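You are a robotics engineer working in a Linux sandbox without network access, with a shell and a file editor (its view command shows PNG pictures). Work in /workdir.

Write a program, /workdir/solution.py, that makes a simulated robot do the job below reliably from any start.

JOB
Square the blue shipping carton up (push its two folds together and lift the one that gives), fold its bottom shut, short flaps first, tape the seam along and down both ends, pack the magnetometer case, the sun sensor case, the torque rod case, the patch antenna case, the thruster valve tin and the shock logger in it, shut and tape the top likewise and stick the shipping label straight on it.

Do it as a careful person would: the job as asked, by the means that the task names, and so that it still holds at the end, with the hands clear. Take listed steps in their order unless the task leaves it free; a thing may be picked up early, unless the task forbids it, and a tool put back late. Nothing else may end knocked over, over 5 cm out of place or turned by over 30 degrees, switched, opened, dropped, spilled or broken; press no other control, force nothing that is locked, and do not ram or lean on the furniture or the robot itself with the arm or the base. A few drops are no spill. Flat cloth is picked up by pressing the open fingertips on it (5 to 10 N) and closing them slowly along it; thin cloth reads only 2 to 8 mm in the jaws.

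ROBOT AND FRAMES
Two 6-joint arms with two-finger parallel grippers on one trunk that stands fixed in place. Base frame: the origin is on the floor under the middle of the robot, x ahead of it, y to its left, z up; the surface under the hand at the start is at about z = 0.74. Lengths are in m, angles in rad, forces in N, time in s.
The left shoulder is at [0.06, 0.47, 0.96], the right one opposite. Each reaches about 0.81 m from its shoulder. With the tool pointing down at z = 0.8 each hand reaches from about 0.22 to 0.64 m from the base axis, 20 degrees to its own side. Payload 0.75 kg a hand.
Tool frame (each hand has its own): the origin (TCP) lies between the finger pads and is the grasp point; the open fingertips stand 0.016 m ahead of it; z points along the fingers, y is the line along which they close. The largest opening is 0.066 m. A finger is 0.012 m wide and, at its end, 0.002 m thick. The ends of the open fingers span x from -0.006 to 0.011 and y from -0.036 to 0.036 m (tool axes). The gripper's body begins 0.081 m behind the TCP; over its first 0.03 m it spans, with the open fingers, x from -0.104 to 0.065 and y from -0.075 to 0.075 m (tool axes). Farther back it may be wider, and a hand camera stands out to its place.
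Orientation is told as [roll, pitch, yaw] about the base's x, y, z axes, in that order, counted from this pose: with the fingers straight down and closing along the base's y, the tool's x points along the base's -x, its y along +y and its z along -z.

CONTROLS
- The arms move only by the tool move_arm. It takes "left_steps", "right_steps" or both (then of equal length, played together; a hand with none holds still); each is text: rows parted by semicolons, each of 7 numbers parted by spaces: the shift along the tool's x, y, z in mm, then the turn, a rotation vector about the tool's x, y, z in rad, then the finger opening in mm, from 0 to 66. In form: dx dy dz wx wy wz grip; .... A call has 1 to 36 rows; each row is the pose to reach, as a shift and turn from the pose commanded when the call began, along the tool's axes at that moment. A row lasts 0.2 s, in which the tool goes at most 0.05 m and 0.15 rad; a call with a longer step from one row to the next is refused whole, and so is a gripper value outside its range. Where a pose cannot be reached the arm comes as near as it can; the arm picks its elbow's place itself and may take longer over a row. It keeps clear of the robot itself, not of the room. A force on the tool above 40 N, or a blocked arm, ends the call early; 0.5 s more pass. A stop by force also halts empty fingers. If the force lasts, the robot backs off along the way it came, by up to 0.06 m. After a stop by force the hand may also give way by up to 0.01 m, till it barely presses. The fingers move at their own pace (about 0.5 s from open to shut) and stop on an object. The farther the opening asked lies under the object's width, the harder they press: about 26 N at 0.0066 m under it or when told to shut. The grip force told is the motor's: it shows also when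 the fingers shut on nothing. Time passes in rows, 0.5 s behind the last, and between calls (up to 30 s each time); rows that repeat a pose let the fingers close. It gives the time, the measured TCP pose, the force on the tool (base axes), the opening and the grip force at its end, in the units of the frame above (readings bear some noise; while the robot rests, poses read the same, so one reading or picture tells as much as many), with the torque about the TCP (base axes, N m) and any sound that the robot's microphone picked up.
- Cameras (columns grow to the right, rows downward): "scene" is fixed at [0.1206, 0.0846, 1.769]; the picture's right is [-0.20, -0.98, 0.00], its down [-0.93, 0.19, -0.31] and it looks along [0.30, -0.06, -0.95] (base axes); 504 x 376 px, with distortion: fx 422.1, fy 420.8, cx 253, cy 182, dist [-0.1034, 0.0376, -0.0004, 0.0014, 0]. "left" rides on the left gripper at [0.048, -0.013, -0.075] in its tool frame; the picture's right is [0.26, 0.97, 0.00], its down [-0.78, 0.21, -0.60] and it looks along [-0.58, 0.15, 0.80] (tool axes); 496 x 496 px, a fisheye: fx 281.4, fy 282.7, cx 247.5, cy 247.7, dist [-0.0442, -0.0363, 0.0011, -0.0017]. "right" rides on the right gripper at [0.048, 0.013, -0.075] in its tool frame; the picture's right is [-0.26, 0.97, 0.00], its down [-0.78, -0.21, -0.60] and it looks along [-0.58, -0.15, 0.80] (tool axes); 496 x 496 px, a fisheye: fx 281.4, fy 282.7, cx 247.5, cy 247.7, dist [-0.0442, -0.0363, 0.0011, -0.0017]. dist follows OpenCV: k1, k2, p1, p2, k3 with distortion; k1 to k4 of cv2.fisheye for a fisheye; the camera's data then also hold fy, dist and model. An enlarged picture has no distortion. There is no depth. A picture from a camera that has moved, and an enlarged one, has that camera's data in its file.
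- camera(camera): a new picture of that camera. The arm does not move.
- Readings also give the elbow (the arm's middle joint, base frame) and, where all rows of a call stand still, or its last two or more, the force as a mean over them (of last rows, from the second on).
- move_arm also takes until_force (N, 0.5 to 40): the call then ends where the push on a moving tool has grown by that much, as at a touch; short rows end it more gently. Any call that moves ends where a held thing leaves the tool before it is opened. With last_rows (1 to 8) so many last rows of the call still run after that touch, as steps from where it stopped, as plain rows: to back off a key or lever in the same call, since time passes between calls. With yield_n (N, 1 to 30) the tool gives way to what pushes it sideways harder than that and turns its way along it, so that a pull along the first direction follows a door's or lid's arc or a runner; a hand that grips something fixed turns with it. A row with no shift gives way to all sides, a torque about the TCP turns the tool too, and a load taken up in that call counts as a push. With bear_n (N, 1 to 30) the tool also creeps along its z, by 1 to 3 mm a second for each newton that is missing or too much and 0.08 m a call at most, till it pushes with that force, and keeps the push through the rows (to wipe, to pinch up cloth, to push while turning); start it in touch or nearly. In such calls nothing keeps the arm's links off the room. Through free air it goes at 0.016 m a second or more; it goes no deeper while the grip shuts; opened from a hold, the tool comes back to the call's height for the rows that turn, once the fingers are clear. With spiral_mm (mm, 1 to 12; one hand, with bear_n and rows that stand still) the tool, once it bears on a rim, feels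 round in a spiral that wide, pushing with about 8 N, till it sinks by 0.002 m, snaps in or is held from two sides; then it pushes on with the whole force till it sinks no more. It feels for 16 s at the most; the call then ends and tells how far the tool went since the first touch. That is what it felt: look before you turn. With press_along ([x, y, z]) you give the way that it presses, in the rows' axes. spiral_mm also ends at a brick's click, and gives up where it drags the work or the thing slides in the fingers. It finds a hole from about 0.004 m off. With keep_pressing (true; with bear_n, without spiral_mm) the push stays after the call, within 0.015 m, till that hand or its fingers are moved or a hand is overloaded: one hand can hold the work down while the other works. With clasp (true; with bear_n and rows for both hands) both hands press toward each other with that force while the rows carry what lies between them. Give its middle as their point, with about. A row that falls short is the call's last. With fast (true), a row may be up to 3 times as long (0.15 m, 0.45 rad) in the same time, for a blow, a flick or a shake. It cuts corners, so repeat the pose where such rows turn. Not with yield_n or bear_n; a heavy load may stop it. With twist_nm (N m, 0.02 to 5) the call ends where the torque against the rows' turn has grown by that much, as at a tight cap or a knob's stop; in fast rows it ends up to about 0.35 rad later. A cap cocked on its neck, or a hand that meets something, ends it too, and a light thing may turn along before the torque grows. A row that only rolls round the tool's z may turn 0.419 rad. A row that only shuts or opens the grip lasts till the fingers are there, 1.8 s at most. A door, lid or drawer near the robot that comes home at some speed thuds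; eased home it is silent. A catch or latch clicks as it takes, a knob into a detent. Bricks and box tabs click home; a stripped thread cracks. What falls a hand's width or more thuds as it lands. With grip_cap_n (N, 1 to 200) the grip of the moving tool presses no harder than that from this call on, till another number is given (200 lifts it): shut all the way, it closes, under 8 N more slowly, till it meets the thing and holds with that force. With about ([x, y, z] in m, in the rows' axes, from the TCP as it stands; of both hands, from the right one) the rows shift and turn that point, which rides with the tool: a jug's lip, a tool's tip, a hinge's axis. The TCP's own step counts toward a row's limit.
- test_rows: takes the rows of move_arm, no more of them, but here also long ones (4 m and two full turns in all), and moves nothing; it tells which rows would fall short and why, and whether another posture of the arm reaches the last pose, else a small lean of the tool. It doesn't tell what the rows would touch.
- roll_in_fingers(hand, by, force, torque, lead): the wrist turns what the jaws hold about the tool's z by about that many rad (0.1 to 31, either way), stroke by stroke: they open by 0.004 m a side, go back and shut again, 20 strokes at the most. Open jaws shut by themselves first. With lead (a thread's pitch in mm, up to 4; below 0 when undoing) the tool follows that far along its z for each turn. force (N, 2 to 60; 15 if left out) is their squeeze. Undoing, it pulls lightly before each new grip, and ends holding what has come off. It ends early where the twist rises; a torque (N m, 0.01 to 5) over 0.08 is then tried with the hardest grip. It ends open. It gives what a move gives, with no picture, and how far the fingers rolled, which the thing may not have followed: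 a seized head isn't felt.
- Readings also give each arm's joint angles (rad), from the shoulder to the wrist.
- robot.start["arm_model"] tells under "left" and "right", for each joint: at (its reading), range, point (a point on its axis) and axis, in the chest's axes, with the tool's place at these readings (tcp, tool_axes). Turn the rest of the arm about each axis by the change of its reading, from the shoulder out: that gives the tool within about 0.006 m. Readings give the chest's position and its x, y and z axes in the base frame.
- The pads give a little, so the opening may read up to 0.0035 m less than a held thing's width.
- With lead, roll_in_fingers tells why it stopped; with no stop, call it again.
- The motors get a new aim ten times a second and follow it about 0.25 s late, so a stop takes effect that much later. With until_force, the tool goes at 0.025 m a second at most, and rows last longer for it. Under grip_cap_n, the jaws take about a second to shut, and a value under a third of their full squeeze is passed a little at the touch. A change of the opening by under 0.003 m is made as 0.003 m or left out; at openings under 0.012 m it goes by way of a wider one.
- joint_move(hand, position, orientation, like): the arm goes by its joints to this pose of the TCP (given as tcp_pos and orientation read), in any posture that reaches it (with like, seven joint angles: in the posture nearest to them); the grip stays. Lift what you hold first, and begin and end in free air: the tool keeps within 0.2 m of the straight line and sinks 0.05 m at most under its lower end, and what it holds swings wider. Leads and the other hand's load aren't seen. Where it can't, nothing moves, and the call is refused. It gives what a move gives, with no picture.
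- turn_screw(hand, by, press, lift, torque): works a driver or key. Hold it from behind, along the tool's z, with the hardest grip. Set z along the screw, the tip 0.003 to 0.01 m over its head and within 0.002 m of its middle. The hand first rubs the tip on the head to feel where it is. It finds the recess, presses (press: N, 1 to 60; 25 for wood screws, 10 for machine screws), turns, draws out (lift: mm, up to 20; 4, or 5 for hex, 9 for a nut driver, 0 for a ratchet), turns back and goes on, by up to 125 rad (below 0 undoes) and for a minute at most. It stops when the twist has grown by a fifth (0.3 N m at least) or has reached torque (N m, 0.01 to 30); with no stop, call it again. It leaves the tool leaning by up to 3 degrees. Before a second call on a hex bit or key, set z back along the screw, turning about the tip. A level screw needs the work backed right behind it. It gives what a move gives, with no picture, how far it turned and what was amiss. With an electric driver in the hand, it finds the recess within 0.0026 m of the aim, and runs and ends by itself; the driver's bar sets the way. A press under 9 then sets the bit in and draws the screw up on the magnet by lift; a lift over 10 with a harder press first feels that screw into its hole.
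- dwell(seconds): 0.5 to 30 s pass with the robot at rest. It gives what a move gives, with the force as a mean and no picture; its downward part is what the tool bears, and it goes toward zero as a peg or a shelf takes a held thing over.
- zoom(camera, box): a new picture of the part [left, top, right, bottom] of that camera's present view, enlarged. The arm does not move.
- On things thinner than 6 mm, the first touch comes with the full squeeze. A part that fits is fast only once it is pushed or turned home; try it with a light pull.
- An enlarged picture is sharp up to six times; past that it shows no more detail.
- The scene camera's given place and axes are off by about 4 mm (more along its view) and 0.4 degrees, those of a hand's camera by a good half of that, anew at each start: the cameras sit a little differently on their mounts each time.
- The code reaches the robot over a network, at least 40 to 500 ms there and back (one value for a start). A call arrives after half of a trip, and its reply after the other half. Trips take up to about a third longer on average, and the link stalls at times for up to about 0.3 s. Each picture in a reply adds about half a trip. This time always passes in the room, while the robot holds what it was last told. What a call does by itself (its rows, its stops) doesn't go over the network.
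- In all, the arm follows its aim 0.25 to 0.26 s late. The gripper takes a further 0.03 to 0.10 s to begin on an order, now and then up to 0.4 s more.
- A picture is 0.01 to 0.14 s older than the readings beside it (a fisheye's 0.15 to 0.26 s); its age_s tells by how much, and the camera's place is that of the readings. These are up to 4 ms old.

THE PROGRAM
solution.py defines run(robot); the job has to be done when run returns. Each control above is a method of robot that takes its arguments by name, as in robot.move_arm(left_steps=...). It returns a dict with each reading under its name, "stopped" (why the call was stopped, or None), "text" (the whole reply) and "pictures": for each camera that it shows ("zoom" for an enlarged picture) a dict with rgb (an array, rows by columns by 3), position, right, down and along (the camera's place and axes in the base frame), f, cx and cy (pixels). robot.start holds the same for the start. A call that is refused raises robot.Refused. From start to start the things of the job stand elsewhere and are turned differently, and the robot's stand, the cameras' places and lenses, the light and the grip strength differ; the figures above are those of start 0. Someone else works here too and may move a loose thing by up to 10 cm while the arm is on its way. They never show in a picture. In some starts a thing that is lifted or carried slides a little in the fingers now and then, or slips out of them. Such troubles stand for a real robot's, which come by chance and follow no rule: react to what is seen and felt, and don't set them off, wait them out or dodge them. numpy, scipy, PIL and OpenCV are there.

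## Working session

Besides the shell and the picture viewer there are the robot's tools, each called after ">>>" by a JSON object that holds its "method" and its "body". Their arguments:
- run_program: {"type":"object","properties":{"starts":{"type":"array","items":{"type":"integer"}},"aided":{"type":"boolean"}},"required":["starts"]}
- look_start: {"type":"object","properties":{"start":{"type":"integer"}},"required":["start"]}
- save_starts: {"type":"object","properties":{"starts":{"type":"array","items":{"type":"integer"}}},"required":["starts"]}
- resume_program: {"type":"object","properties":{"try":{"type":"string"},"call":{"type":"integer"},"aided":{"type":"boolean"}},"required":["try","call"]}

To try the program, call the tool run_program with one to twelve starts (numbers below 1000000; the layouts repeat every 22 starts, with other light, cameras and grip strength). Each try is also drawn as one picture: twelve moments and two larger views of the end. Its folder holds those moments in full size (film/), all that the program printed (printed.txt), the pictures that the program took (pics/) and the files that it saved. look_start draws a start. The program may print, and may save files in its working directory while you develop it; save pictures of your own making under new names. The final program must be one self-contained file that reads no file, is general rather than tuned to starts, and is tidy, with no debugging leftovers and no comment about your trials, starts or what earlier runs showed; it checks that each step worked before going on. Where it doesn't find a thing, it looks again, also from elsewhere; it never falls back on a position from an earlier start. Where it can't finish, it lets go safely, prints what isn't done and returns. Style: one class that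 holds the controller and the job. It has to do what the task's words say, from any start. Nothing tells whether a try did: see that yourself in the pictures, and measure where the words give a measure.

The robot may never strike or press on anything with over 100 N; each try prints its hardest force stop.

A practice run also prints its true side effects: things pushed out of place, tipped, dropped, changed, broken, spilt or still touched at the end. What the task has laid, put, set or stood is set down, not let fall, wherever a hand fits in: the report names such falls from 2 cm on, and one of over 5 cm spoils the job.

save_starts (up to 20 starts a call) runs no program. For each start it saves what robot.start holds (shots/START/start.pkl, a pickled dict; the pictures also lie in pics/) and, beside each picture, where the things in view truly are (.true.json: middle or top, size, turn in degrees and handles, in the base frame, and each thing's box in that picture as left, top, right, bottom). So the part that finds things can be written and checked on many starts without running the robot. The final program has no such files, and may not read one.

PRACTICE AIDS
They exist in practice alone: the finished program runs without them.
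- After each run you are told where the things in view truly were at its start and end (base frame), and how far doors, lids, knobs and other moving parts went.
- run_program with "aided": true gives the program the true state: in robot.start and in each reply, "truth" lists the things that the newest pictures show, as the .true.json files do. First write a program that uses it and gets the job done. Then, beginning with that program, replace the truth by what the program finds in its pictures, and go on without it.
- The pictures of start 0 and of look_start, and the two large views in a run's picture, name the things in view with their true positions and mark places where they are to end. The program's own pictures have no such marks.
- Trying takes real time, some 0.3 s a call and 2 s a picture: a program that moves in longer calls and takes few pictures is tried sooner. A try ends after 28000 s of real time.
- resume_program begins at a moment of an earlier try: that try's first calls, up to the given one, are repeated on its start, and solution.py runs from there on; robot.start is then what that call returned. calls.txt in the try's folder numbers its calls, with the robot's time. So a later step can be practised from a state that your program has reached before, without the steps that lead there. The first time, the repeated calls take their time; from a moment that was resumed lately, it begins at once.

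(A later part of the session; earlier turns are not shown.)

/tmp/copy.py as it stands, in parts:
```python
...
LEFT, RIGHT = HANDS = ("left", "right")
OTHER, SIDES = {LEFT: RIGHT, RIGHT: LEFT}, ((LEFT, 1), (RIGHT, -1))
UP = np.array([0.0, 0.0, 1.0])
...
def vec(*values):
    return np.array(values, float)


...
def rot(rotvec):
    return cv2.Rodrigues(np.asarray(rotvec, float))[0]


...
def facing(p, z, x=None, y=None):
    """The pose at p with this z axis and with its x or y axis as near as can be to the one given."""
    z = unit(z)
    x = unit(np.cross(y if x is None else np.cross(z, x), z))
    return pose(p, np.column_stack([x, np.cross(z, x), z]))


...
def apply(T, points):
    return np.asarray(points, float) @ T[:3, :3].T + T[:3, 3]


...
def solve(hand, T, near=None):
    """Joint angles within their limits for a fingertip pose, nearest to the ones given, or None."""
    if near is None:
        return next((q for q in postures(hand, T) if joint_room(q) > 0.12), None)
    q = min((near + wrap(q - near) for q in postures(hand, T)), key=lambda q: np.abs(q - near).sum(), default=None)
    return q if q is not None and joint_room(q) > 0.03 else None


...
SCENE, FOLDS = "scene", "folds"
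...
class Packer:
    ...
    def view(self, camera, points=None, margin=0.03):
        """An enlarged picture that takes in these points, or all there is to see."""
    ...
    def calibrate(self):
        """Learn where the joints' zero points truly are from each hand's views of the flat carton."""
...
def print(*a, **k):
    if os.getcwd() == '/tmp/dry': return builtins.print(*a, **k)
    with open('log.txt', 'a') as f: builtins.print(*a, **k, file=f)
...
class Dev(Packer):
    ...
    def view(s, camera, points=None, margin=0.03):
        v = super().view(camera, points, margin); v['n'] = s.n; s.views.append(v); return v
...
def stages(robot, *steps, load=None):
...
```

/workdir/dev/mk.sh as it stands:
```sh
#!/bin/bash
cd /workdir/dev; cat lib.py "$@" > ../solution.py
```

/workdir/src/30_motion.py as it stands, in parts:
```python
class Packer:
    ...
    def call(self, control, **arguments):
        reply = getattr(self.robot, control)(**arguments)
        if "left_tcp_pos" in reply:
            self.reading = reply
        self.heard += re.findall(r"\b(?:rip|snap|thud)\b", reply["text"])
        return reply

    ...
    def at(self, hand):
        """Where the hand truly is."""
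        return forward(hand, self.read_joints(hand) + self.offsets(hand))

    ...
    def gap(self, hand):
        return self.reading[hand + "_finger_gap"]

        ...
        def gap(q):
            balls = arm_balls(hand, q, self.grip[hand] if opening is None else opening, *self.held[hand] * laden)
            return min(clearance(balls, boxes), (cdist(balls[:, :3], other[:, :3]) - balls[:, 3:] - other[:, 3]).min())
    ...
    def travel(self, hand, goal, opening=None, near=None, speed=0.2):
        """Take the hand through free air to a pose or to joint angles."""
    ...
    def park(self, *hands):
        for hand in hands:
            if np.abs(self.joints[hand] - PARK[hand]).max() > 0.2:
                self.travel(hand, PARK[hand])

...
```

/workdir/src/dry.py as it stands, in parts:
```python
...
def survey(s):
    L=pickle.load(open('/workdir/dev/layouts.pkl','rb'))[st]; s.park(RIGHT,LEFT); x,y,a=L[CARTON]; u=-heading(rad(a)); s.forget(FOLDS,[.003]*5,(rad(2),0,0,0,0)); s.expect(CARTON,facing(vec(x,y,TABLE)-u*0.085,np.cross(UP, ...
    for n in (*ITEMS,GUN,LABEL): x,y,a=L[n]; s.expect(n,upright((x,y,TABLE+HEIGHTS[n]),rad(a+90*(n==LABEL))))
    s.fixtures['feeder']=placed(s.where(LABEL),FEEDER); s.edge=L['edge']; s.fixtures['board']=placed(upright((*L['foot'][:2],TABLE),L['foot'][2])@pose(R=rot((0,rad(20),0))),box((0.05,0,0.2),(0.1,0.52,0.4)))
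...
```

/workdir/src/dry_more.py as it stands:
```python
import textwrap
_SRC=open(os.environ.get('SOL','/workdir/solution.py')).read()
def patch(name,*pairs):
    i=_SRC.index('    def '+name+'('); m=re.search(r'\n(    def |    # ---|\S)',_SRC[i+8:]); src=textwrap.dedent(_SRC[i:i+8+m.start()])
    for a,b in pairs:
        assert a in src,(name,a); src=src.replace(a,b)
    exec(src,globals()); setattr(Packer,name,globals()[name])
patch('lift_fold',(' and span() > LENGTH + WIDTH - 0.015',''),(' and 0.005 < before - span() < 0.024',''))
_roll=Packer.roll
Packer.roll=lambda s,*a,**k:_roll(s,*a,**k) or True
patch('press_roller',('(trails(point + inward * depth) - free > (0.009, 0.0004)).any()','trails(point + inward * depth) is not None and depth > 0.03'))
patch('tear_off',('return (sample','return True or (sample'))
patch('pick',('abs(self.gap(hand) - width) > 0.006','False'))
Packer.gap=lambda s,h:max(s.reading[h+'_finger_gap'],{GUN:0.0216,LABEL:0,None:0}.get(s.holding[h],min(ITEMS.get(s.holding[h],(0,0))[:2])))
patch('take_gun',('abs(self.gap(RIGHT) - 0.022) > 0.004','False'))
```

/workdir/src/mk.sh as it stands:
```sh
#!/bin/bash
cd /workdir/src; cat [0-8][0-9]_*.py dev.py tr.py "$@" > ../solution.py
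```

```bash
cd /workdir/runs/100_start0; n=$(grep -n "gun slipped" log.txt | head -1 | cut -d: -f1); sed -n "$((n-9)),$((n+48))p" log.txt | sed 's/| l \[ *0.1[^|]*//' | grep -v "fit \(magn\|sun\|torq\|patch\|thru\|shock\)" | cut -c1-200
```

```text
[473] t=1217 mv | l [ 0.31  -0.061  0.847] e[ 15 -10  36] F[ 2  6 18] g65.5 | r [ 0.381 -0.168  0.846] e[-2  5  5] F[ 4  2 -1] g0.0/21
[474] t=1220 mv | l [ 0.31  -0.061  0.847] e[ 15 -10  36] F[ 4  6 22] g65.5 | r [ 0.356 -0.199  0.924] e[-2  1 -3] F[ 5  2 -1] g0.0/20
  [476] fit carton scene 1.00 [ 0.344 -0.103  0.792] 147.3 [89. 90. 90. 90. 89.] 
  [477] fit tape scene 0.74 [ 0.404 -0.409  0.769] 27.4  
  easiest reach the tape gun T {'r': (0.59, [0.1, 0.1, 2.2, 0.0, 0.9, 2.7])}
  [480] fit tape right 0.81 [ 0.405 -0.407  0.769] 27.2  [-0.2  0.3 -0.5  1.2  1.7  2. ]
[481] t=1234 mv | l [ 0.31  -0.061  0.847] e[ 15 -10  36] F[ 3  6 21] g65.5 | r [ 0.37  -0.441  0.759] e[-2  2 -1] F[2 0 2] g40.0
[484] t=1241 STOP stopped in row 16 (right hand): the held thing left the tool; the commanded pose is now the measured | l [ 0.31  -0.061  0.848] e[ 15 -11  38] F[-2 -1  7] g66.1 | r [ 0.385 -0.435  0
[485] t=1242 mv | l [ 0.31  -0.062  0.849] e[ 15 -11  38] F[-2  0  6] g66.1 | r [ 0.385 -0.435  0.848] e[0 0 0] F[ 0  1 -1] g0.0/14
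Mishap: the tape gun slipped out of the right hand.
[489] t=1253 mv | l [ 0.314 -0.058  0.96 ] e[10 -1 41] F[ 0  0 -3] g66.1 | r [ 0.452 -0.403  0.915] e[1 0 1] F[-4 -1  0] g40.0
  easiest reach the tape gun T {'r': (0.57, [0.1, 0.1, 2.2, 0.0, 0.9, 2.8])}
[491] t=1263 mv | r [ 0.456 -0.401  0.987] e[0 0 0] F[ 1  0 -4] g40.0
  [493] fit carton scene 0.83 [ 0.345 -0.104  0.792] 147.4 [89. 90. 90. 90. 89.] 
  easiest fold the long flaps 25 {'l': (0.99, [-0.8, 0.4, 1.7, -1.0, 0.6, 0.4])}
  easiest fold the long flaps -15 {'r': (0.99, [0.7, -0.2, 2.5, 1.1, 0.5, 0.2])}
  [497] fit carton left 0.92 [ 0.346 -0.1    0.793] 147.1 [89. 90. 90. 88. 88.] [ 0.3  0.4  0.  -0.7  1.5  0.5]
  [499] fit carton right 0.42 [ 0.346 -0.101  0.792] 147.1 [89. 90. 90. 88. 88.] [-0.2  0.  -0.8  1.4  1.8  2. ]
[500] t=1285 mv | l [ 0.353 -0.055  0.876] e[15 -8 43] F[-4  6  2] g0.0/19 | r [ 0.302 -0.115  0.845] e[4 3 6] F[-2 -2  4] g0.0/21
[501] t=1288 mv | l [ 0.353 -0.056  0.875] e[16 -8 43] F[-2  4  1] g0.0/19 | r [ 0.384 -0.169  0.846] e[1 2 5] F[4 3 2] g0.0/21
[502] t=1292 mv | l [ 0.306 -0.061  0.852] e[15 -9 41] F[-1  6  1] g66.1 | r [ 0.384 -0.169  0.847] e[1 2 5] F[5 3 2] g0.0/21
[503] t=1294 mv | l [ 0.307 -0.061  0.852] e[ 16 -10  41] F[-1  4  1] g66.1 | r [ 0.361 -0.202  0.925] e[-1  0 -2] F[ 5  2 -2] g0.0/20
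  [505] fit carton scene 0.46 [ 0.329 -0.107  0.792] 154.4 [90. 90. 90. 90. 90.] 
  [506] fit carton scene 0.83 [ 0.42  -0.15   0.792] 154.3 [89. 90. 90. 90. 90.] 
  [505] fit carton scene 0.86 [ 0.42  -0.15   0.792] 154.3 [89. 90. 90. 90. 89.] 
  [508] fit tape scene 0.68 [ 0.398 -0.435  0.768] 29.1  
  easiest reach the tape gun T {'r': (0.84, [-0.0, 0.1, 2.2, -0.0, 0.9, 2.6])}
  [511] fit tape right 0.84 [ 0.398 -0.433  0.768] 28.9  [-0.3  0.4 -0.4  1.1  1.8  2. ]
[512] t=1312 mv | l [ 0.307 -0.063  0.852] e[ 15 -11  40] F[0 2 1] g66.1 | r [ 0.365 -0.47   0.759] e[-1  1  0] F[1 0 2] g40.0
[515] t=1321 mv | l [ 0.306 -0.063  0.851] e[ 15 -11  40] F[0 1 1] g66.1 | r [ 0.411 -0.446  0.891] e[-1  0 -2] F[-5  0 -3] g21.8/11
[517] t=1326 mv | l [ 0.306 -0.063  0.85 ] e[ 15 -11  39] F[0 1 1] g66.1 | r [ 0.445 -0.426  0.915] e[1 1 2] F[-6 -1  0] g21.8/25
[518] t=1327 mv | l [ 0.306 -0.063  0.85 ] e[ 15 -11  39] F[1 1 1] g66.1 | r [ 0.446 -0.426  0.944] e[2 1 1] F[ 0  0 -8] g21.6/26
  [520] fit tape right 0.77 [ 0.463 -0.398  0.912] 27.5  [-0.3  0.3 -0.3  1.2  1.9  2. ]
Mishap: there is no room to swing the tape gun.
[521] t=1332 mv | l [ 0.31  -0.06   0.961] e[10 -1 42] F[ 0 -1 -4] g66.1 | r [ 0.447 -0.427  0.946] e[3 1 3] F[ 2  0 -7] g21.6/25
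  easiest reach the tape gun T {'r': (0.82, [-0.0, 0.1, 2.2, -0.0, 0.9, 2.6])}
[523] t=1342 mv | r [ 0.452 -0.424  1.02 ] e[1 1 0] F[ 1  0 -8] g21.6/26
Mishap: there is no room to swing the tape gun.
Mishap: there is no room to swing the tape gun.
 truth ([0.463, -0.072, 0.792], -26.0, 90) lw=91 ltf=88 lbf=90 bbf=90 fbf=90 bw=89 ftf=53 btf=53 rw=91 rbf=90 rtf=88
checkpoint s14 call 523
NOT DONE shut and tape the top
Mishap: there is no room to swing the tape gun.
Mishap: there is no room to swing the tape gun.
Mishap: there is no room to swing the tape gun.
Mishap: there is no room to swing the tape gun.
 truth ([0.463, -0.072, 0.792], -26.0, 90) lw=91 ltf=88 lbf=90 bbf=90 fbf=90 bw=89 ftf=53 btf=53 rw=91 rbf=90 rtf=88
[523] t=1342 end | r [ 0.452 -0.424  1.02 ] e[1 1 0] F[ 1  0 -8] g21.6/26
```

```bash
cd /workdir/runs; for d in 100_start0 100_start6 100_start9 100_start13 100_start14; do echo "--- $d"; awk '/^== 8/,/^== 14/' $d/log.txt | grep -A3 "easiest pack\|fit carton" | grep "easiest pack\|STOP\|fit carton\| mv " | python3 -c "
import sys,re
L=sys.stdin.read().split('\n'); o=''
for i,l in enumerate(L):
    if 'fit carton' in l: c=re.sub(r'.*scene','',l)[:34]
    if 'easiest pack' in l:
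        h=re.search(r\"{'(.)\",l).group(1); n=L[i+1]; seg=[p for p in n.split('|') if p.strip().startswith(h+' ')]
        print(c, re.sub(r'.*pack the (\w+).*?(\[.*?\]) .*',r'\1 \2',l), h, 'STOP' if 'STOP' in n else '', seg[0][2:62] if seg else n[:20])
"; awk '/^== 7/,/^== 14/' $d/log.txt | grep truth | cut -c1-42 | uniq | tr '\n' ' '; echo; done
```

```text
--- 100_start0
 0.95 [ 0.35  -0.001  0.792] 91.1  magnetometer [1, 18, 0] l   [ 0.407 -0.084  0.828] e[17 -7 44] F[ 0  5 22] g49.3/26 
 0.92 [ 0.361 -0.008  0.792] 94.3  magnetometer [1, 18, 15] l   [ 0.405 -0.081  0.783] e[ 0  0 -1] F[ 2 -2  1] g49.3/26 
 0.95 [ 0.361 -0.007  0.792] 94.5  sun [-1, -18, 0] l   [0.395 0.002 0.794] e[-1  0 -1] F[ 2 -1  2] g46.2/26 
 0.98 [ 0.362 -0.007  0.792] 94.5  torque [1, 24, 0] l   [ 0.331 -0.073  0.779] e[-1  0 -2] F[1 0 1] g27.4/26 
 0.93 [ 0.362 -0.009  0.792] 94.5  patch [-1, 18, 15] l   [0.392 0.074 0.781] e[ 0 -1  0] F[ 1 -2  1] g54.0/26 
 0.94 [ 0.361 -0.009  0.792] 94.5  thruster [-1, 0, 15] l   [0.323 0.008 0.772] e[-1  0 -1] F[ 1 -2  1] g45.4/26 
 0.93 [ 0.362 -0.009  0.792] 94.5  shock [-1, 18, 30] l   [0.321 0.07  0.78 ] e[ 0 -1  1] F[ 2 -2  1] g35.0/26 
 truth ([0.441, -0.002, 0.792], -89.0, 90)  truth ([0.452, -0.003, 0.792], -85.0, 90) 
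--- 100_start6
 0.91 [ 0.38  -0.003  0.792] 91.4  magnetometer [1, 18, 15] l   [ 0.437 -0.085  0.828] e[16 -6 44] F[ 3  1 22] g49.2/34 
 0.73 [ 0.393 -0.009  0.792] 96.3  magnetometer [1, 18, 15] l   [ 0.458 -0.084  0.828] e[18 -3 44] F[-1  8 22] g49.2/33 
 0.75 [ 0.415 -0.012  0.792] 100.1 magnetometer [-1, -30, 0] l   [ 0.465 -0.081  0.785] e[-1  0 -1] F[ 1 -3  1] g49.2/33 
 0.72 [ 0.424 -0.013  0.792] 101.2 sun [-1, -12, 15] l   [0.458 0.    0.789] e[ 0 -1  1] F[ 2 -1  2] g46.6/32 
 0.72 [ 0.425 -0.013  0.792] 101.2 torque [-1, -36, 0] l   [ 0.403 -0.08   0.783] e[0 1 0] F[-1  1  0] g27.4/33 
 0.71 [ 0.422 -0.013  0.792] 101.0 patch [-1, 18, 30] l   [0.442 0.071 0.778] e[-1 -1  0] F[ 1 -3  2] g51.1/33 
 0.79 [ 0.424 -0.013  0.792] 101.2 thruster [-1, -12, 15] l   [ 0.384 -0.003  0.775] e[-1 -1  1] F[ 0 -2  1] g45.5/33 
 truth ([0.466, 0.002, 0.792], -89.0, 90)   truth ([0.506, 0.004, 0.792], -81.0, 90)  
--- 100_start9
 0.93 [0.38  0.04  0.792] 91.1 [88 magnetometer [1, 18, 30] r   [ 0.419 -0.034  0.785] e[-1  2  0] F[2 2 1] g49.0/33
 0.94 [0.38  0.04  0.792] 91.1 [89 sun [-1, 0, 0] l   [0.416 0.049 0.777] e[-1  1  3] F[ 2 -2  2] g46.4/33 
 0.93 [0.38  0.04  0.792] 91.1 [89 torque [1, 12, 15] l STOP  [ 0.358 -0.031  0.828] e[12 -7 49] F[ 0 -1 -2] g27.4/33 
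 0.91 [0.379 0.04  0.792] 91.0 [88 patch [-1, 18, 0] l   [0.432 0.114 0.821] e[16 -7 40] F[-2  4 28] g54.0/32 
 0.95 [0.387 0.043 0.792] 88.0 [88 patch [-1, 18, 0] l   [0.429 0.122 0.784] e[2 0 2] F[ 0 -2  2] g50.8/33 
 0.94 [0.387 0.043 0.792] 87.8 [89 thruster [-1, 0, 15] l   [0.353 0.064 0.773] e[-2  0 -1] F[ 2 -2  1] g46.4/32 
 truth ([0.464, 0.038, 0.792], -89.0, 90)   truth ([0.463, 0.038, 0.792], -89.0, 90)   truth ([0.471, 0.036, 0.792], -92.0, 90)  
--- 100_start13
 0.96 [ 0.358 -0.002  0.792] 91.1  magnetometer [1, 18, 0] l   [ 0.415 -0.084  0.831] e[17 -6 46] F[ 1  7 23] g49.2/27 
 0.95 [ 0.37  -0.012  0.792] 95.4  magnetometer [1, 18, 15] l   [ 0.432 -0.09   0.831] e[16 -6 46] F[-2  9 24] g49.2/27 
 0.92 [ 0.385 -0.018  0.792] 98.2  magnetometer [-1, -30, 0] l   [ 0.449 -0.095  0.841] e[16 -8 55] F[-3 12 26] g49.2/27 
 0.95 [ 0.39  -0.03   0.792] 101.8 magnetometer [-1, -30, 0] l   [ 0.442 -0.096  0.787] e[-1  0  0] F[ 0 -1  2] g49.2/27 
 0.97 [ 0.39  -0.029  0.792] 101.8 sun [-1, -6, 15] l   [ 0.426 -0.015  0.777] e[0 0 1] F[ 1 -2  2] g44.0/27 
 0.96 [ 0.39  -0.03   0.792] 101.8 torque [1, 12, 30] r STOP  [ 0.374 -0.091  0.828] e[ 5  8 48] F[-1 -2 -1] g27.4/27
 0.96 [ 0.396 -0.028  0.792] 101.9 patch [1, -33, 0] r   [0.411 0.057 0.793] e[-1  0 -1] F[2 2 1] g55.1/27
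 0.94 [ 0.396 -0.028  0.792] 101.9 thruster [-1, -12, 15] l   [ 0.355 -0.02   0.778] e[-3 -2  4] F[ 1 -1  2] g45.5/27 
 truth ([0.438, -0.001, 0.792], -89.0, 90)  truth ([0.473, -0.012, 0.792], -78.0, 90)  truth ([0.472, -0.012, 0.792], -78.0, 90) 
--- 100_start14
 0.94 [ 0.352 -0.002  0.792] 91.1  magnetometer [-1, -36, 0] l   [ 0.389 -0.074  0.777] e[-2  2 -1] F[-4  6  2] g49.3/25 
 0.91 [ 0.352 -0.003  0.792] 91.0  sun [-1, 0, 15] l   [0.389 0.006 0.774] e[-1  1  1] F[ 1 -1  2] g44.2/25 
 0.93 [ 0.352 -0.003  0.792] 91.0  torque [1, 18, 15] l STOP  [ 0.318 -0.072  0.806] e[ 0 -6 30] F[ 0  0 -3] g27.5/25 
 0.92 [ 0.353 -0.009  0.792] 91.2  patch [-1, 18, 15] l   [0.385 0.071 0.789] e[-1  1  1] F[ 1 -2  2] g52.7/25 
 0.98 [ 0.353 -0.011  0.792] 91.2  thruster [-1, 0, 15] l   [0.319 0.009 0.774] e[-1  1  0] F[ 2 -2  1] g46.9/25 
 0.92 [ 0.353 -0.01   0.792] 91.2  shock [-1, 18, 30] l   [0.317 0.072 0.78 ] e[0 0 0] F[ 2 -1  1] g35.0/24 
 truth ([0.438, -0.005, 0.792], -89.0, 90)  truth ([0.439, -0.013, 0.792], -89.0, 90) 
```

```bash
cd /workdir/src; cat > z.py <<'E'
def run(robot):
    def go(s):
        s.survey(); s.calibrate(); out = []
        for hand, side in SIDES:
          for i, x in enumerate(((1, 0, 0), (0, 0, 1), (0, 0, -1), (1, 0, 1), (-1, 0, 1))):
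            if hand == RIGHT and i > 1: continue
            for yaw in (0, 0.3, 0.6):
                T = facing((0.27, 0.05 - side * 0.1, 1.15), rot(UP * yaw * side) @ vec(0, -side, 0), x=x)
                q = solve(hand, T)
                if q is not None: break
            else: print('no', i); continue
            s.travel(hand, q, 0.049); s.call('dwell', seconds=0.5)
            H = s.at(hand); v = s.view(SCENE, apply(H, (0, 0, -0.1)), 0.13)
            out.append(dict(hand=hand, H=H, gap=s.gap(hand), **{k: v[k] for k in ('rgb', 'pose', 'f', 'centre')}))
          s.park(hand)
        pickle.dump(out, open('views.pkl', 'wb'))
    stages(robot, go)
E
./mk.sh z.py; ./dry.py 0 | tail -5
```

```text
== go
dry end 0 73.6<string>:562: UserWarning: Gimbal lock detected. Setting third angle to zero since it is not possible to uniquely determine all angles.
```

>>> {"method": "run_program", "body": {"starts": [0]}}

```text
start 0: the program ran to its end; ended at 147 s after 72 calls; force stops 0; side effects: none; picture: runs/101_start0/film.png
truly, at the start (base frame, m): blue shipping carton middle [0.391, -0.018, 0.742], turned -96.0 degrees; magnetometer case middle [0.532, 0.235, 0.754], turned -41.0 degrees; blue shipping carton inside top [0.346, -0.013, 0.828], turned -96.0 degrees; sun sensor case middle [0.585, 0.082, 0.753], turned 87.0 degrees; torque rod case middle [0.401, 0.359, 0.754], turned -23.0 degrees; patch antenna case middle [0.442, 0.157, 0.751], turned 100.0 degrees; thruster valve tin middle [0.304, 0.316, 0.756], turned 8.0 degrees; shock logger middle [0.334, 0.212, 0.75], turned 44.0 degrees; shipping label middle [0.658, -0.363, 0.815], turned -92.0 degrees; blue shipping carton left wall middle [0.394, 0.017, 0.749],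 turned to 2.0 degrees (shut 90.0, open 0.0); blue shipping carton left top flap middle [0.484, 0.008, 0.749], turned to 0.0 degrees (shut 90.0, open 0.0); blue shipping carton left bottom flap middle [0.305, 0.026, 0.749], turned to 0.0 degrees (shut 90.0, open 0.0); blue shipping carton back bottom flap middle [0.28, -0.177, 0.752], turned to 0.0 degrees (shut 90.0, open 0.0); blue shipping carton front bottom flap middle [0.297, -0.008, 0.742], turned to 0.0 degrees (shut 90.0, open 0.0); blue shipping carton back wall middle [0.374, -0.187, 0.752], turned to 178.0 degrees (shut 90.0, open 0.0); blue shipping carton front top flap middle [0.484, -0.027, 0.742], turned to 0.0 degrees (shut 90.0, open 0.0)
truly, at the end (base frame, m): blue shipping carton middle [0.391, -0.018, 0.742], turned -96.0 degrees; magnetometer case middle [0.532, 0.235, 0.754], turned -41.0 degrees; blue shipping carton inside top [0.346, -0.013, 0.828], turned -96.0 degrees; sun sensor case middle [0.585, 0.082, 0.753], turned 87.0 degrees; torque rod case middle [0.401, 0.359, 0.754], turned -23.0 degrees; patch antenna case middle [0.442, 0.157, 0.751], turned 100.0 degrees; thruster valve tin middle [0.304, 0.316, 0.756], turned 8.0 degrees; shock logger middle [0.334, 0.212, 0.75], turned 44.0 degrees; shipping label middle [0.658, -0.363, 0.815], turned -92.0 degrees
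truly, parts that move: blue shipping carton left wall turns from 90 (shut) to 0 (open) degrees: 2 at the start, 2 to 2 on the way, 2 at the end; blue shipping carton left top flap turns from 90 (shut) to 0 (open) degrees: 0 at the start, 0 to 0 on the way, 0 at the end; blue shipping carton left bottom flap turns from 90 (shut) to 0 (open) degrees: 0 at the start, 0 to 0 on the way, 0 at the end; blue shipping carton back bottom flap turns from 90 (shut) to 0 (open) degrees: 0 at the start, 0 to 0 on the way, 0 at the end; blue shipping carton front bottom flap turns from 90 (shut) to 0 (open) degrees: 0 at the start, 0 to 0 on the way, 0 at the end; blue shipping carton back wall turns from 90 (shut) to 0 (open) degrees: 178 at the start, 178 to 178 on the way, 178 at the end; blue shipping carton front top flap turns from 90 (shut) to 0 (open) degrees: 0 at the start, 0 to 0 on the way, 0 at the end; blue shipping carton back top flap turns from 90 (shut) to 0 (open) degrees: 0 at the start, 0 to 0 on the way, 0 at the end
```

```bash
cd /workdir/src; wc -l *.py; cat 00_head.py 05_shapes.py
```

```text
   216 00_head.py
   134 05_shapes.py
   185 10_sight.py
   271 30_motion.py
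   270 40_seeing.py
   129 50_square.py
   153 55_carry.py
   109 60_flaps.py
   237 65_tape.py
   205 70_pack.py
    76 75_label.py
    70 80_job.py
   110 dev.py
    39 dry.py
    15 dry_more.py
     5 sub.py
     6 t1.py
     9 t2.py
     2 t3.py
     8 t4.py
    52 tlib.py
    17 tr.py
    12 y.py
    17 y0.py
    10 y1.py
    22 y2.py
    15 y3.py
    16 ychain.py
    17 z.py
  2427 total
"""Square up, tape, pack and label a shipping carton with two arms.

Poses are 4 x 4 matrices in the base frame. A hand's pose is that of the point between its fingertips.
"""
import itertools
import math
import re

import cv2
import numpy as np
from scipy.sparse.csgraph import dijkstra
from scipy.spatial.distance import cdist
from scipy.spatial.transform import Rotation

LEFT, RIGHT = HANDS = ("left", "right")
OTHER, SIDES = {LEFT: RIGHT, RIGHT: LEFT}, ((LEFT, 1), (RIGHT, -1))
UP = np.array([0.0, 0.0, 1.0])
TABLE = 0.74
rad = math.radians


class Failed(Exception):
    """A step of the job could not be done."""


# ---------------------------------------------------------------- geometry

def vec(*values):
    return np.array(values, float)


def unit(v):
    return np.asarray(v, float) / np.linalg.norm(v, axis=-1, keepdims=True)


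def heading(angle):
    return vec(math.cos(angle), math.sin(angle), 0)


def azimuth(v):
    return math.atan2(v[1], v[0])


def wrap(angle, period=2 * math.pi):
    return (angle + period / 2) % period - period / 2


def rot(rotvec):
    return cv2.Rodrigues(np.asarray(rotvec, float))[0]


def rotvec(R):
    return Rotation.from_matrix(R).as_rotvec()


def pose(p=(0, 0, 0), R=None):
    T = np.eye(4)
    T[:3, 3] = p
    if R is not None:
        T[:3, :3] = R
    return T


def facing(p, z, x=None, y=None):
    """The pose at p with this z axis and with its x or y axis as near as can be to the one given."""
    z = unit(z)
    x = unit(np.cross(y if x is None else np.cross(z, x), z))
    return pose(p, np.column_stack([x, np.cross(z, x), z]))


def upright(p, yaw):
    return pose(p, rot(UP * yaw))


def apply(T, points):
    return np.asarray(points, float) @ T[:3, :3].T + T[:3, 3]


def inverse(T):
    return pose(-T[:3, :3].T @ T[:3, 3], T[:3, :3].T)


def shifted(T, by):
    return pose(by) @ T


def backed(T, by):
    """The hand pose drawn back along its fingers."""
    return T @ pose((0, 0, -by))


def pitched(degrees):
    return pose(R=rot((0, rad(degrees), 0)))


def rolled(degrees):
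    return pose(R=rot((rad(degrees), 0, 0)))


def turned(T, by, about):
    R = rot(by)
    return pose(about - R @ about, R) @ T


def blend(A, B, t):
    return pose(A[:3, 3] + (B[:3, 3] - A[:3, 3]) * t, A[:3, :3] @ rot(rotvec(A[:3, :3].T @ B[:3, :3]) * t))


def pointing(p, toward, tilt, **axis):
    """A hand at p whose fingers point down, but tilted by so many degrees toward a level direction."""
    return facing(p, toward * math.sin(rad(tilt)) - UP * math.cos(rad(tilt)), **axis)


def apart(A, B):
    """Distance and angle between two poses."""
    return np.linalg.norm(B[:3, 3] - A[:3, 3]), np.linalg.norm(rotvec(A[:3, :3].T @ B[:3, :3]))


# ---------------------------------------------------------------- the arms
# Joints: azimuth, shoulder, elbow, forearm roll, wrist bend, tool roll; right-handed on both arms.

SHOULDER = {LEFT: vec(0.06, 0.47, 0.96), RIGHT: vec(0.06, -0.47, 0.96)}
JOINT_SIGN = {LEFT: vec(-1, 1, 1, -1, 1, -1), RIGHT: np.ones(6)}
JOINT_LOW = vec(-3.054, -1.815, 0.035, -3.054, -1.833, -3.054)
JOINT_HIGH = vec(3.054, 1.222, 3.107, 3.054, 2.199, 3.054)
PARK = {LEFT: vec(1, -0.75, 2.2, 0, 1.55, 0), RIGHT: vec(-1, -0.75, 2.2, 0, 1.55, 0)}
SWING = vec(0.5, 0.5, 0.4, 0.2, 0.2, 0.15)  # about how far each joint moves the hand, in m a rad
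UPPER_ARM, FOREARM, HAND, TIP = vec(0.06, 0, 0.3), 0.3, 0.2157, 0.016
FINGERS_DOWN = np.diag([-1.0, 1.0, -1.0])
OPEN = 0.066
COMPLIANCE = vec(0.0062, 0.005, 0.0045, 0.011, 0.008, 0.05)  # rad a N m
NO_LOAD = (0, (0, 0, 0))


def chain(hand, q):
    """The fingertip pose, and a point on and the axis of each joint."""
    R, frames = np.eye(3), []
    for angle, axis in zip(q, np.eye(3)[[2, 1, 1, 2, 1, 2]]):
        R = R @ rot(axis * angle)
        frames.append((R, R @ axis))
    elbow = SHOULDER[hand] + frames[1][0] @ UPPER_ARM
    wrist = elbow + frames[2][0][:, 2] * FOREARM
    points = np.array([SHOULDER[hand], SHOULDER[hand], elbow, wrist, wrist, wrist])
    return pose(wrist + R[:, 2] * HAND, R), points, np.array([axis for _, axis in frames])


def forward(hand, q):
    return chain(hand, q)[0]


def joint_room(q):
    return min((q - JOINT_LOW).min(), (JOINT_HIGH - q).min())


def spare_reach(hand, T):
    return np.linalg.norm(UPPER_ARM) + FOREARM - math.dist(backed(T, HAND)[:3, 3], SHOULDER[hand])


def postures(hand, T):
    """The two sets of joint angles that give a fingertip pose, or none if it is too far or too near."""
    w = backed(T, HAND)[:3, 3] - SHOULDER[hand]
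    d, upper, crank = np.linalg.norm(w), np.linalg.norm(UPPER_ARM), math.atan2(UPPER_ARM[0], UPPER_ARM[2])
    if not 0.1 < d < upper + FOREARM - 0.003:
        return []
    shoulder = math.atan2(math.hypot(w[0], w[1]), w[2]) - crank
    shoulder -= math.acos((upper ** 2 + d ** 2 - FOREARM ** 2) / (2 * upper * d))
    elbow = math.pi + crank - math.acos((upper ** 2 + FOREARM ** 2 - d ** 2) / (2 * upper * FOREARM))
    M = (rot(UP * azimuth(w)) @ rot((0, shoulder + elbow, 0))).T @ T[:3, :3]
    q = vec(azimuth(w), shoulder, elbow, math.atan2(M[1, 2], M[0, 2]), math.acos(np.clip(M[2, 2], -1, 1)),
            math.atan2(M[2, 1], -M[2, 0]))
    return sorted([q, wrap(q * vec(1, 1, 1, 1, -1, 1) + vec(0, 0, 0, math.pi, 0, math.pi))], key=lambda q: abs(q[3]))


def solve(hand, T, near=None):
    """Joint angles within their limits for a fingertip pose, nearest to the ones given, or None."""
    if near is None:
        return next((q for q in postures(hand, T) if joint_room(q) > 0.12), None)
    q = min((near + wrap(q - near) for q in postures(hand, T)), key=lambda q: np.abs(q - near).sum(), default=None)
    return q if q is not None and joint_room(q) > 0.03 else None


def rehearse(hand, poses, gap=None, start=None, least=0):
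    """How easily an arm follows poses, from 0 (not at all) to 1, and the joint angles to begin with.

    What counts is the least of its room in the joints, its spare reach, the bend of its wrist and its gap to things.
    """
    best, steps = (0, None), [(poses[0], True)]
    for A, B in zip(poses, poses[1:]):
        parts = 1 + int(np.dot(apart(A, B), (16, 4)))
        steps += [(blend(A, B, k / parts), False) for k in range(1, parts)] + [(B, True)]
    for q in postures(hand, poses[0]) if start is None else [start]:
        first, ease = q, 1 - 0.01 * np.abs(q[3::2]).sum()
        for T, key in steps:
            q = solve(hand, T, q)
            if q is None:
                break
            ease = min(ease, joint_room(q) / 0.3, spare_reach(hand, T) / 0.04, q[4] * np.sign(first[4]) / 0.25,
                       gap(q) / 0.02 if gap and key else 1)
            if ease <= max(best[0], least):
                break
        else:
            best = ease, first
    return best


def drag(hand, q, side, load):
    """How far each motor's aim has to lead its joint to bear the arm's weight and a load, and to beat friction."""
    T, points, axes = chain(hand, q)
    masses = (((points[1] + points[2]) / 2, 1.2, 2), ((points[2] + points[3]) / 2, 0.9, 3), (points[3], 0.5, 4),
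              (apply(T, (-0.01, 0, 0.08 - HAND)), 0.9, 6))
    weight = sum((np.cross(at - points, -9.81 * mass * UP) * axes).sum(1) * (np.arange(6) < borne_by)
                 for at, mass, borne_by in masses)
    carried = (np.cross(apply(T, load[1]) - points, -9.81 * load[0] * UP) * axes).sum(1)
    friction = vec(2.7, 10 + 0.85 * abs(weight[1]) + 2.5 * abs(carried[1]), 9.6, 3.2, 4.8, 3.6)
    return (friction * side - vec(0, 2.3, 1.4, 11, 6, 0) * weight) / 1000 - vec(0, 0.0049, 0.0105, 0, 0, 0) * carried



# ---------------------------------------------------------------- shapes
# The robot is a set of balls (x, y, z, radius). A thing is a set of boxes, each its middle and three half edges.

CORNERS = np.array([(x, y, z) for x in (-1, 1) for y in (-1, 1) for z in (-1, 1)])
EDGES = np.array([(a, b) for a in range(8) for b in range(a) if a ^ b in (1, 2, 4)])


def beads(*capsules):
    """Balls strung closely along capsules that are given as (from, to, radius)."""
    return np.array([[*p, r] for a, b, r in capsules
                     for p in np.linspace(a, b, 1 + math.ceil(math.dist(a, b) / max(r, 0.012)))])


def box(middle, size):
    return np.array([[middle, *np.diag(size) / 2]], float)


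def placed(T, boxes):
    return np.concatenate([apply(T, boxes[:, :1]), boxes[:, 1:] @ T[:3, :3].T], axis=1)


def drum(middle, radius, height, sides=24):
    slat = box((0, 0, 0), (2 * radius * math.cos(math.pi / sides / 2), 2 * math.pi * radius / sides, height))
    return np.vstack([placed(upright(middle, 2 * math.pi * k / sides), slat) for k in range(sides // 2)])


def corners(boxes):
    return boxes[:, :1] + CORNERS @ boxes[:, 1:]


def resting_on(T, like):
    """A pose at the place and the turn on the level of one pose, and at the height and the tilt of another."""
    turn = T[:3, :3] @ like[:3, :3].T
    return pose((*T[:2, 3], like[2, 3]), rot(UP * math.atan2(turn[1, 0] - turn[0, 1], turn[0, 0] + turn[1, 1])) @ like[:3, :3])


def balls_round(boxes, radius=0.012):
    """Balls along the edges of boxes."""
    return beads(*[(a, b, radius) for a, b in corners(boxes)[:, EDGES].reshape(-1, 2, 3)]) * (1, 1, 1, 0.3)


def clearance(balls, boxes):
    half = np.linalg.norm(boxes[:, 1:], axis=2)
    axes = boxes[:, 1:] / half[..., None]
    local = (balls[:, :3] @ axes.reshape(-1, 3).T).reshape(len(balls), -1, 3) - (axes * boxes[:, :1]).sum(2)
    return (np.linalg.norm(np.maximum(np.abs(local) - half, 0), axis=2) - balls[:, 3:]).min()


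FINGER = beads(((0.002, 0.001, -0.006), (-0.018, 0.01, -0.05), 0.007),
               ((0.002, 0.001, -0.006), (0.01, 0.01, -0.05), 0.007),
               ((-0.018, 0.01, -0.05), (-0.028, 0.018, -0.085), 0.012),
               ((0.01, 0.01, -0.05), (0.012, 0.018, -0.085), 0.012))
PALM = beads(((-0.022, -0.06, -0.112), (-0.022, 0.06, -0.112), 0.015),
             ((0.01, -0.06, -0.112), (0.01, 0.06, -0.112), 0.015),
             ((-0.004, 0, -0.135), (0, 0, -0.2), 0.04),
             ((-0.04, 0, -0.145), (-0.086, 0, -0.13), 0.03),
             ((0.03, 0, -0.115), (0.05, 0, -0.098), 0.016))


def finger_balls(opening):
    finger = FINGER + (0, opening / 2, 0, 0)
    return np.vstack([finger, finger * (1, -1, 1, 1)])


def arm_balls(hand, q, opening, *held):
    """The fingers, the rest of the gripper, what it holds, and the arm."""
    T, (shoulder, _, elbow, wrist, _, _), _ = chain(hand, q)
    near = np.vstack([finger_balls(opening), PALM, *held])
    links = np.vstack([np.linspace(shoulder, elbow, 7), np.linspace(elbow, wrist, 9)])
    return np.vstack([np.c_[apply(T, near[:, :3]), near[:, 3]], np.c_[links, [0.06] * 8 + [0.04] * 8]])


# The carton's frame lies in its middle, x along its length and z toward the flaps that are worked on.
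# Its sides are counted from the long one at -y, anticlockwise. Flaps are at 0 when straight and at 90 degrees when shut.
CARD, LENGTH, WIDTH, FLAP = 0.0035, 0.24, 0.17, 0.0855
HINGE, SLOT = (0.0505, 0.047), (0.0024, 0.004)
SQUARE, TOP, FLOOR = rad(90), HINGE[0] + CARD / 2, CARD / 2 - HINGE[1]
ACROSS = [(x, y, yaw) for x, yaw in ((0, 90), (0.03, 90), (0, 105), (0, 75), (0.07, 90)) for y in (0, -0.04, 0.04, -0.08, -0.12, -0.16)]
ASLANT = [(x, y, yaw) for x, yaw in ((0, 145), (0, 135), (0.03, 135), (0.03, 145), (-0.025, 145), (0.03, 125), (0.06, 130))
          for y in (-0.1, -0.13, -0.07, -0.16, -0.19)]
ASTRIDE, CLASP = 0.036, 0.06  # the openings with which the fingers span a fold and hold the carton


def carton_boxes(shear, upper, lower):
    side = WIDTH * heading(shear)
    nooks = np.array([vec(x * LENGTH, 0, 0) + y * side for x, y in ((-1, -1), (1, -1), (1, 1), (-1, 1))]) / 2
    boxes = []
    for i, (a, b) in enumerate(zip(nooks, np.roll(nooks, -1, 0))):
        along = unit(b - a)
        out = vec(along[1], -along[0], 0)
        middle = (a + b + out * CARD) / 2
        boxes.append([middle, (b - a) / 2 + along * 0.001, UP * HINGE[i % 2], out * CARD / 2])
        for z, angle in ((UP, upper[i]), (-UP, lower)):
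            flap = (z * math.cos(angle) - out * math.sin(angle)) * FLAP / 2
            boxes.append([middle + z * HINGE[i % 2] + flap, (b - a) / 2 - along * SLOT[i % 2], flap,
                          (out * math.cos(angle) + z * math.sin(angle)) * CARD / 2])
    return np.array(boxes)


CARTON, GUN, TAPE, LABEL = "carton", "tape gun", "tape", "shipping label"
ITEMS = {"magnetometer case": (0.075, 0.05, 0.028), "sun sensor case": (0.07, 0.045, 0.026),
         "torque rod case": (0.1, 0.028, 0.028), "patch antenna case": (0.055, 0.052, 0.022),
         "thruster valve tin": (0.048, 0.048, 0.032), "shock logger": (0.06, 0.036, 0.02)}
MAGNETOMETER, SUN_SENSOR, ROD, ANTENNA, TIN, LOGGER = ITEMS
SLOTS = {MAGNETOMETER: (-0.074, -0.036), SUN_SENSOR: (0.007, -0.036), ANTENNA: (0.079, -0.036),
         ROD: (-0.062, 0.033), TIN: (0.02, 0.033), LOGGER: (0.081, 0.033)}
PITCHES = (0, -12, 12, -24, 24, -36, -45)
LABEL_SIZE = (0.114, 0.076, 0.0004)
ROLL, ROLLER, NOSE = vec(0.037, 0.01, 0), vec(0.141, -0.049, 0), vec(0.145, -0.05, -0.029)
GUN_GRASP, GUN_PITCH, STEEP = facing((-0.046, -0.0175, -0.01), -UP, x=(1, 0, 0)), 50, 66
GUN_HOLD = turned(GUN_GRASP, (0, -rad(GUN_PITCH), 0), backed(GUN_GRASP, TIP)[:3, 3])
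SHAPES = {name: box((0, 0, 0), size) for name, size in ITEMS.items()}
SHAPES[TIN] = drum((0, 0, 0), ITEMS[TIN][0] / 2, ITEMS[TIN][2])
SHAPES[LABEL] = box((0, 0, 0), LABEL_SIZE)
SHAPES[GUN] = np.vstack([box((-0.0866, -0.017, 0.001), (0.13, 0.0185, 0.03)), drum(ROLL, 0.053, 0.0535),
                         drum(ROLLER, 0.0115, 0.0565, 8),
                         placed(upright((0.092, 0.016, 0), rad(-61)), box((0, 0, 0), (0.078, 0.001, 0.053))),
                         placed(upright((0.13, -0.029, 0), rad(-29)), box((0, 0, 0), (0.045, 0.001, 0.053)))])
OUTLINES = {**SHAPES, **{name: box((0, 0, 0), np.subtract(size, 0.0016)) for name, size in ITEMS.items()},
            TIN: drum((0, 0, ITEMS[TIN][2] / 2 - 0.0005), ITEMS[TIN][0] / 2, 0.001)}
HEIGHTS = {GUN: 0.029, LABEL: 0.075, **{name: size[2] / 2 for name, size in ITEMS.items()}}
FEEDER = box((0.028, 0, -0.039), (0.125, 0.125, 0.074))
PLATFORM = np.vstack([box((-0.12, 0, 0.533), (0.6, 1.4, 0.6)), box((-0.27, 0, 1.3), (0.16, 0.16, 1))])
WORKTOP = ((0.2, -0.72), (0.85, 0.72))


def ways_to_lie(name):
    """The poses in which a thing that falls may come to rest on the table."""
    turns = {GUN: [pitched(-21.6) @ rolled(-90), pitched(-6.7) @ rolled(90), rolled(180)], TIN: []}
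    turns = [pose(), *turns.get(name, [rolled(90), pitched(90)])]
    return [shifted(T, UP * (TABLE - corners(placed(T, SHAPES[name]))[..., 2].min())) for T in turns]
```

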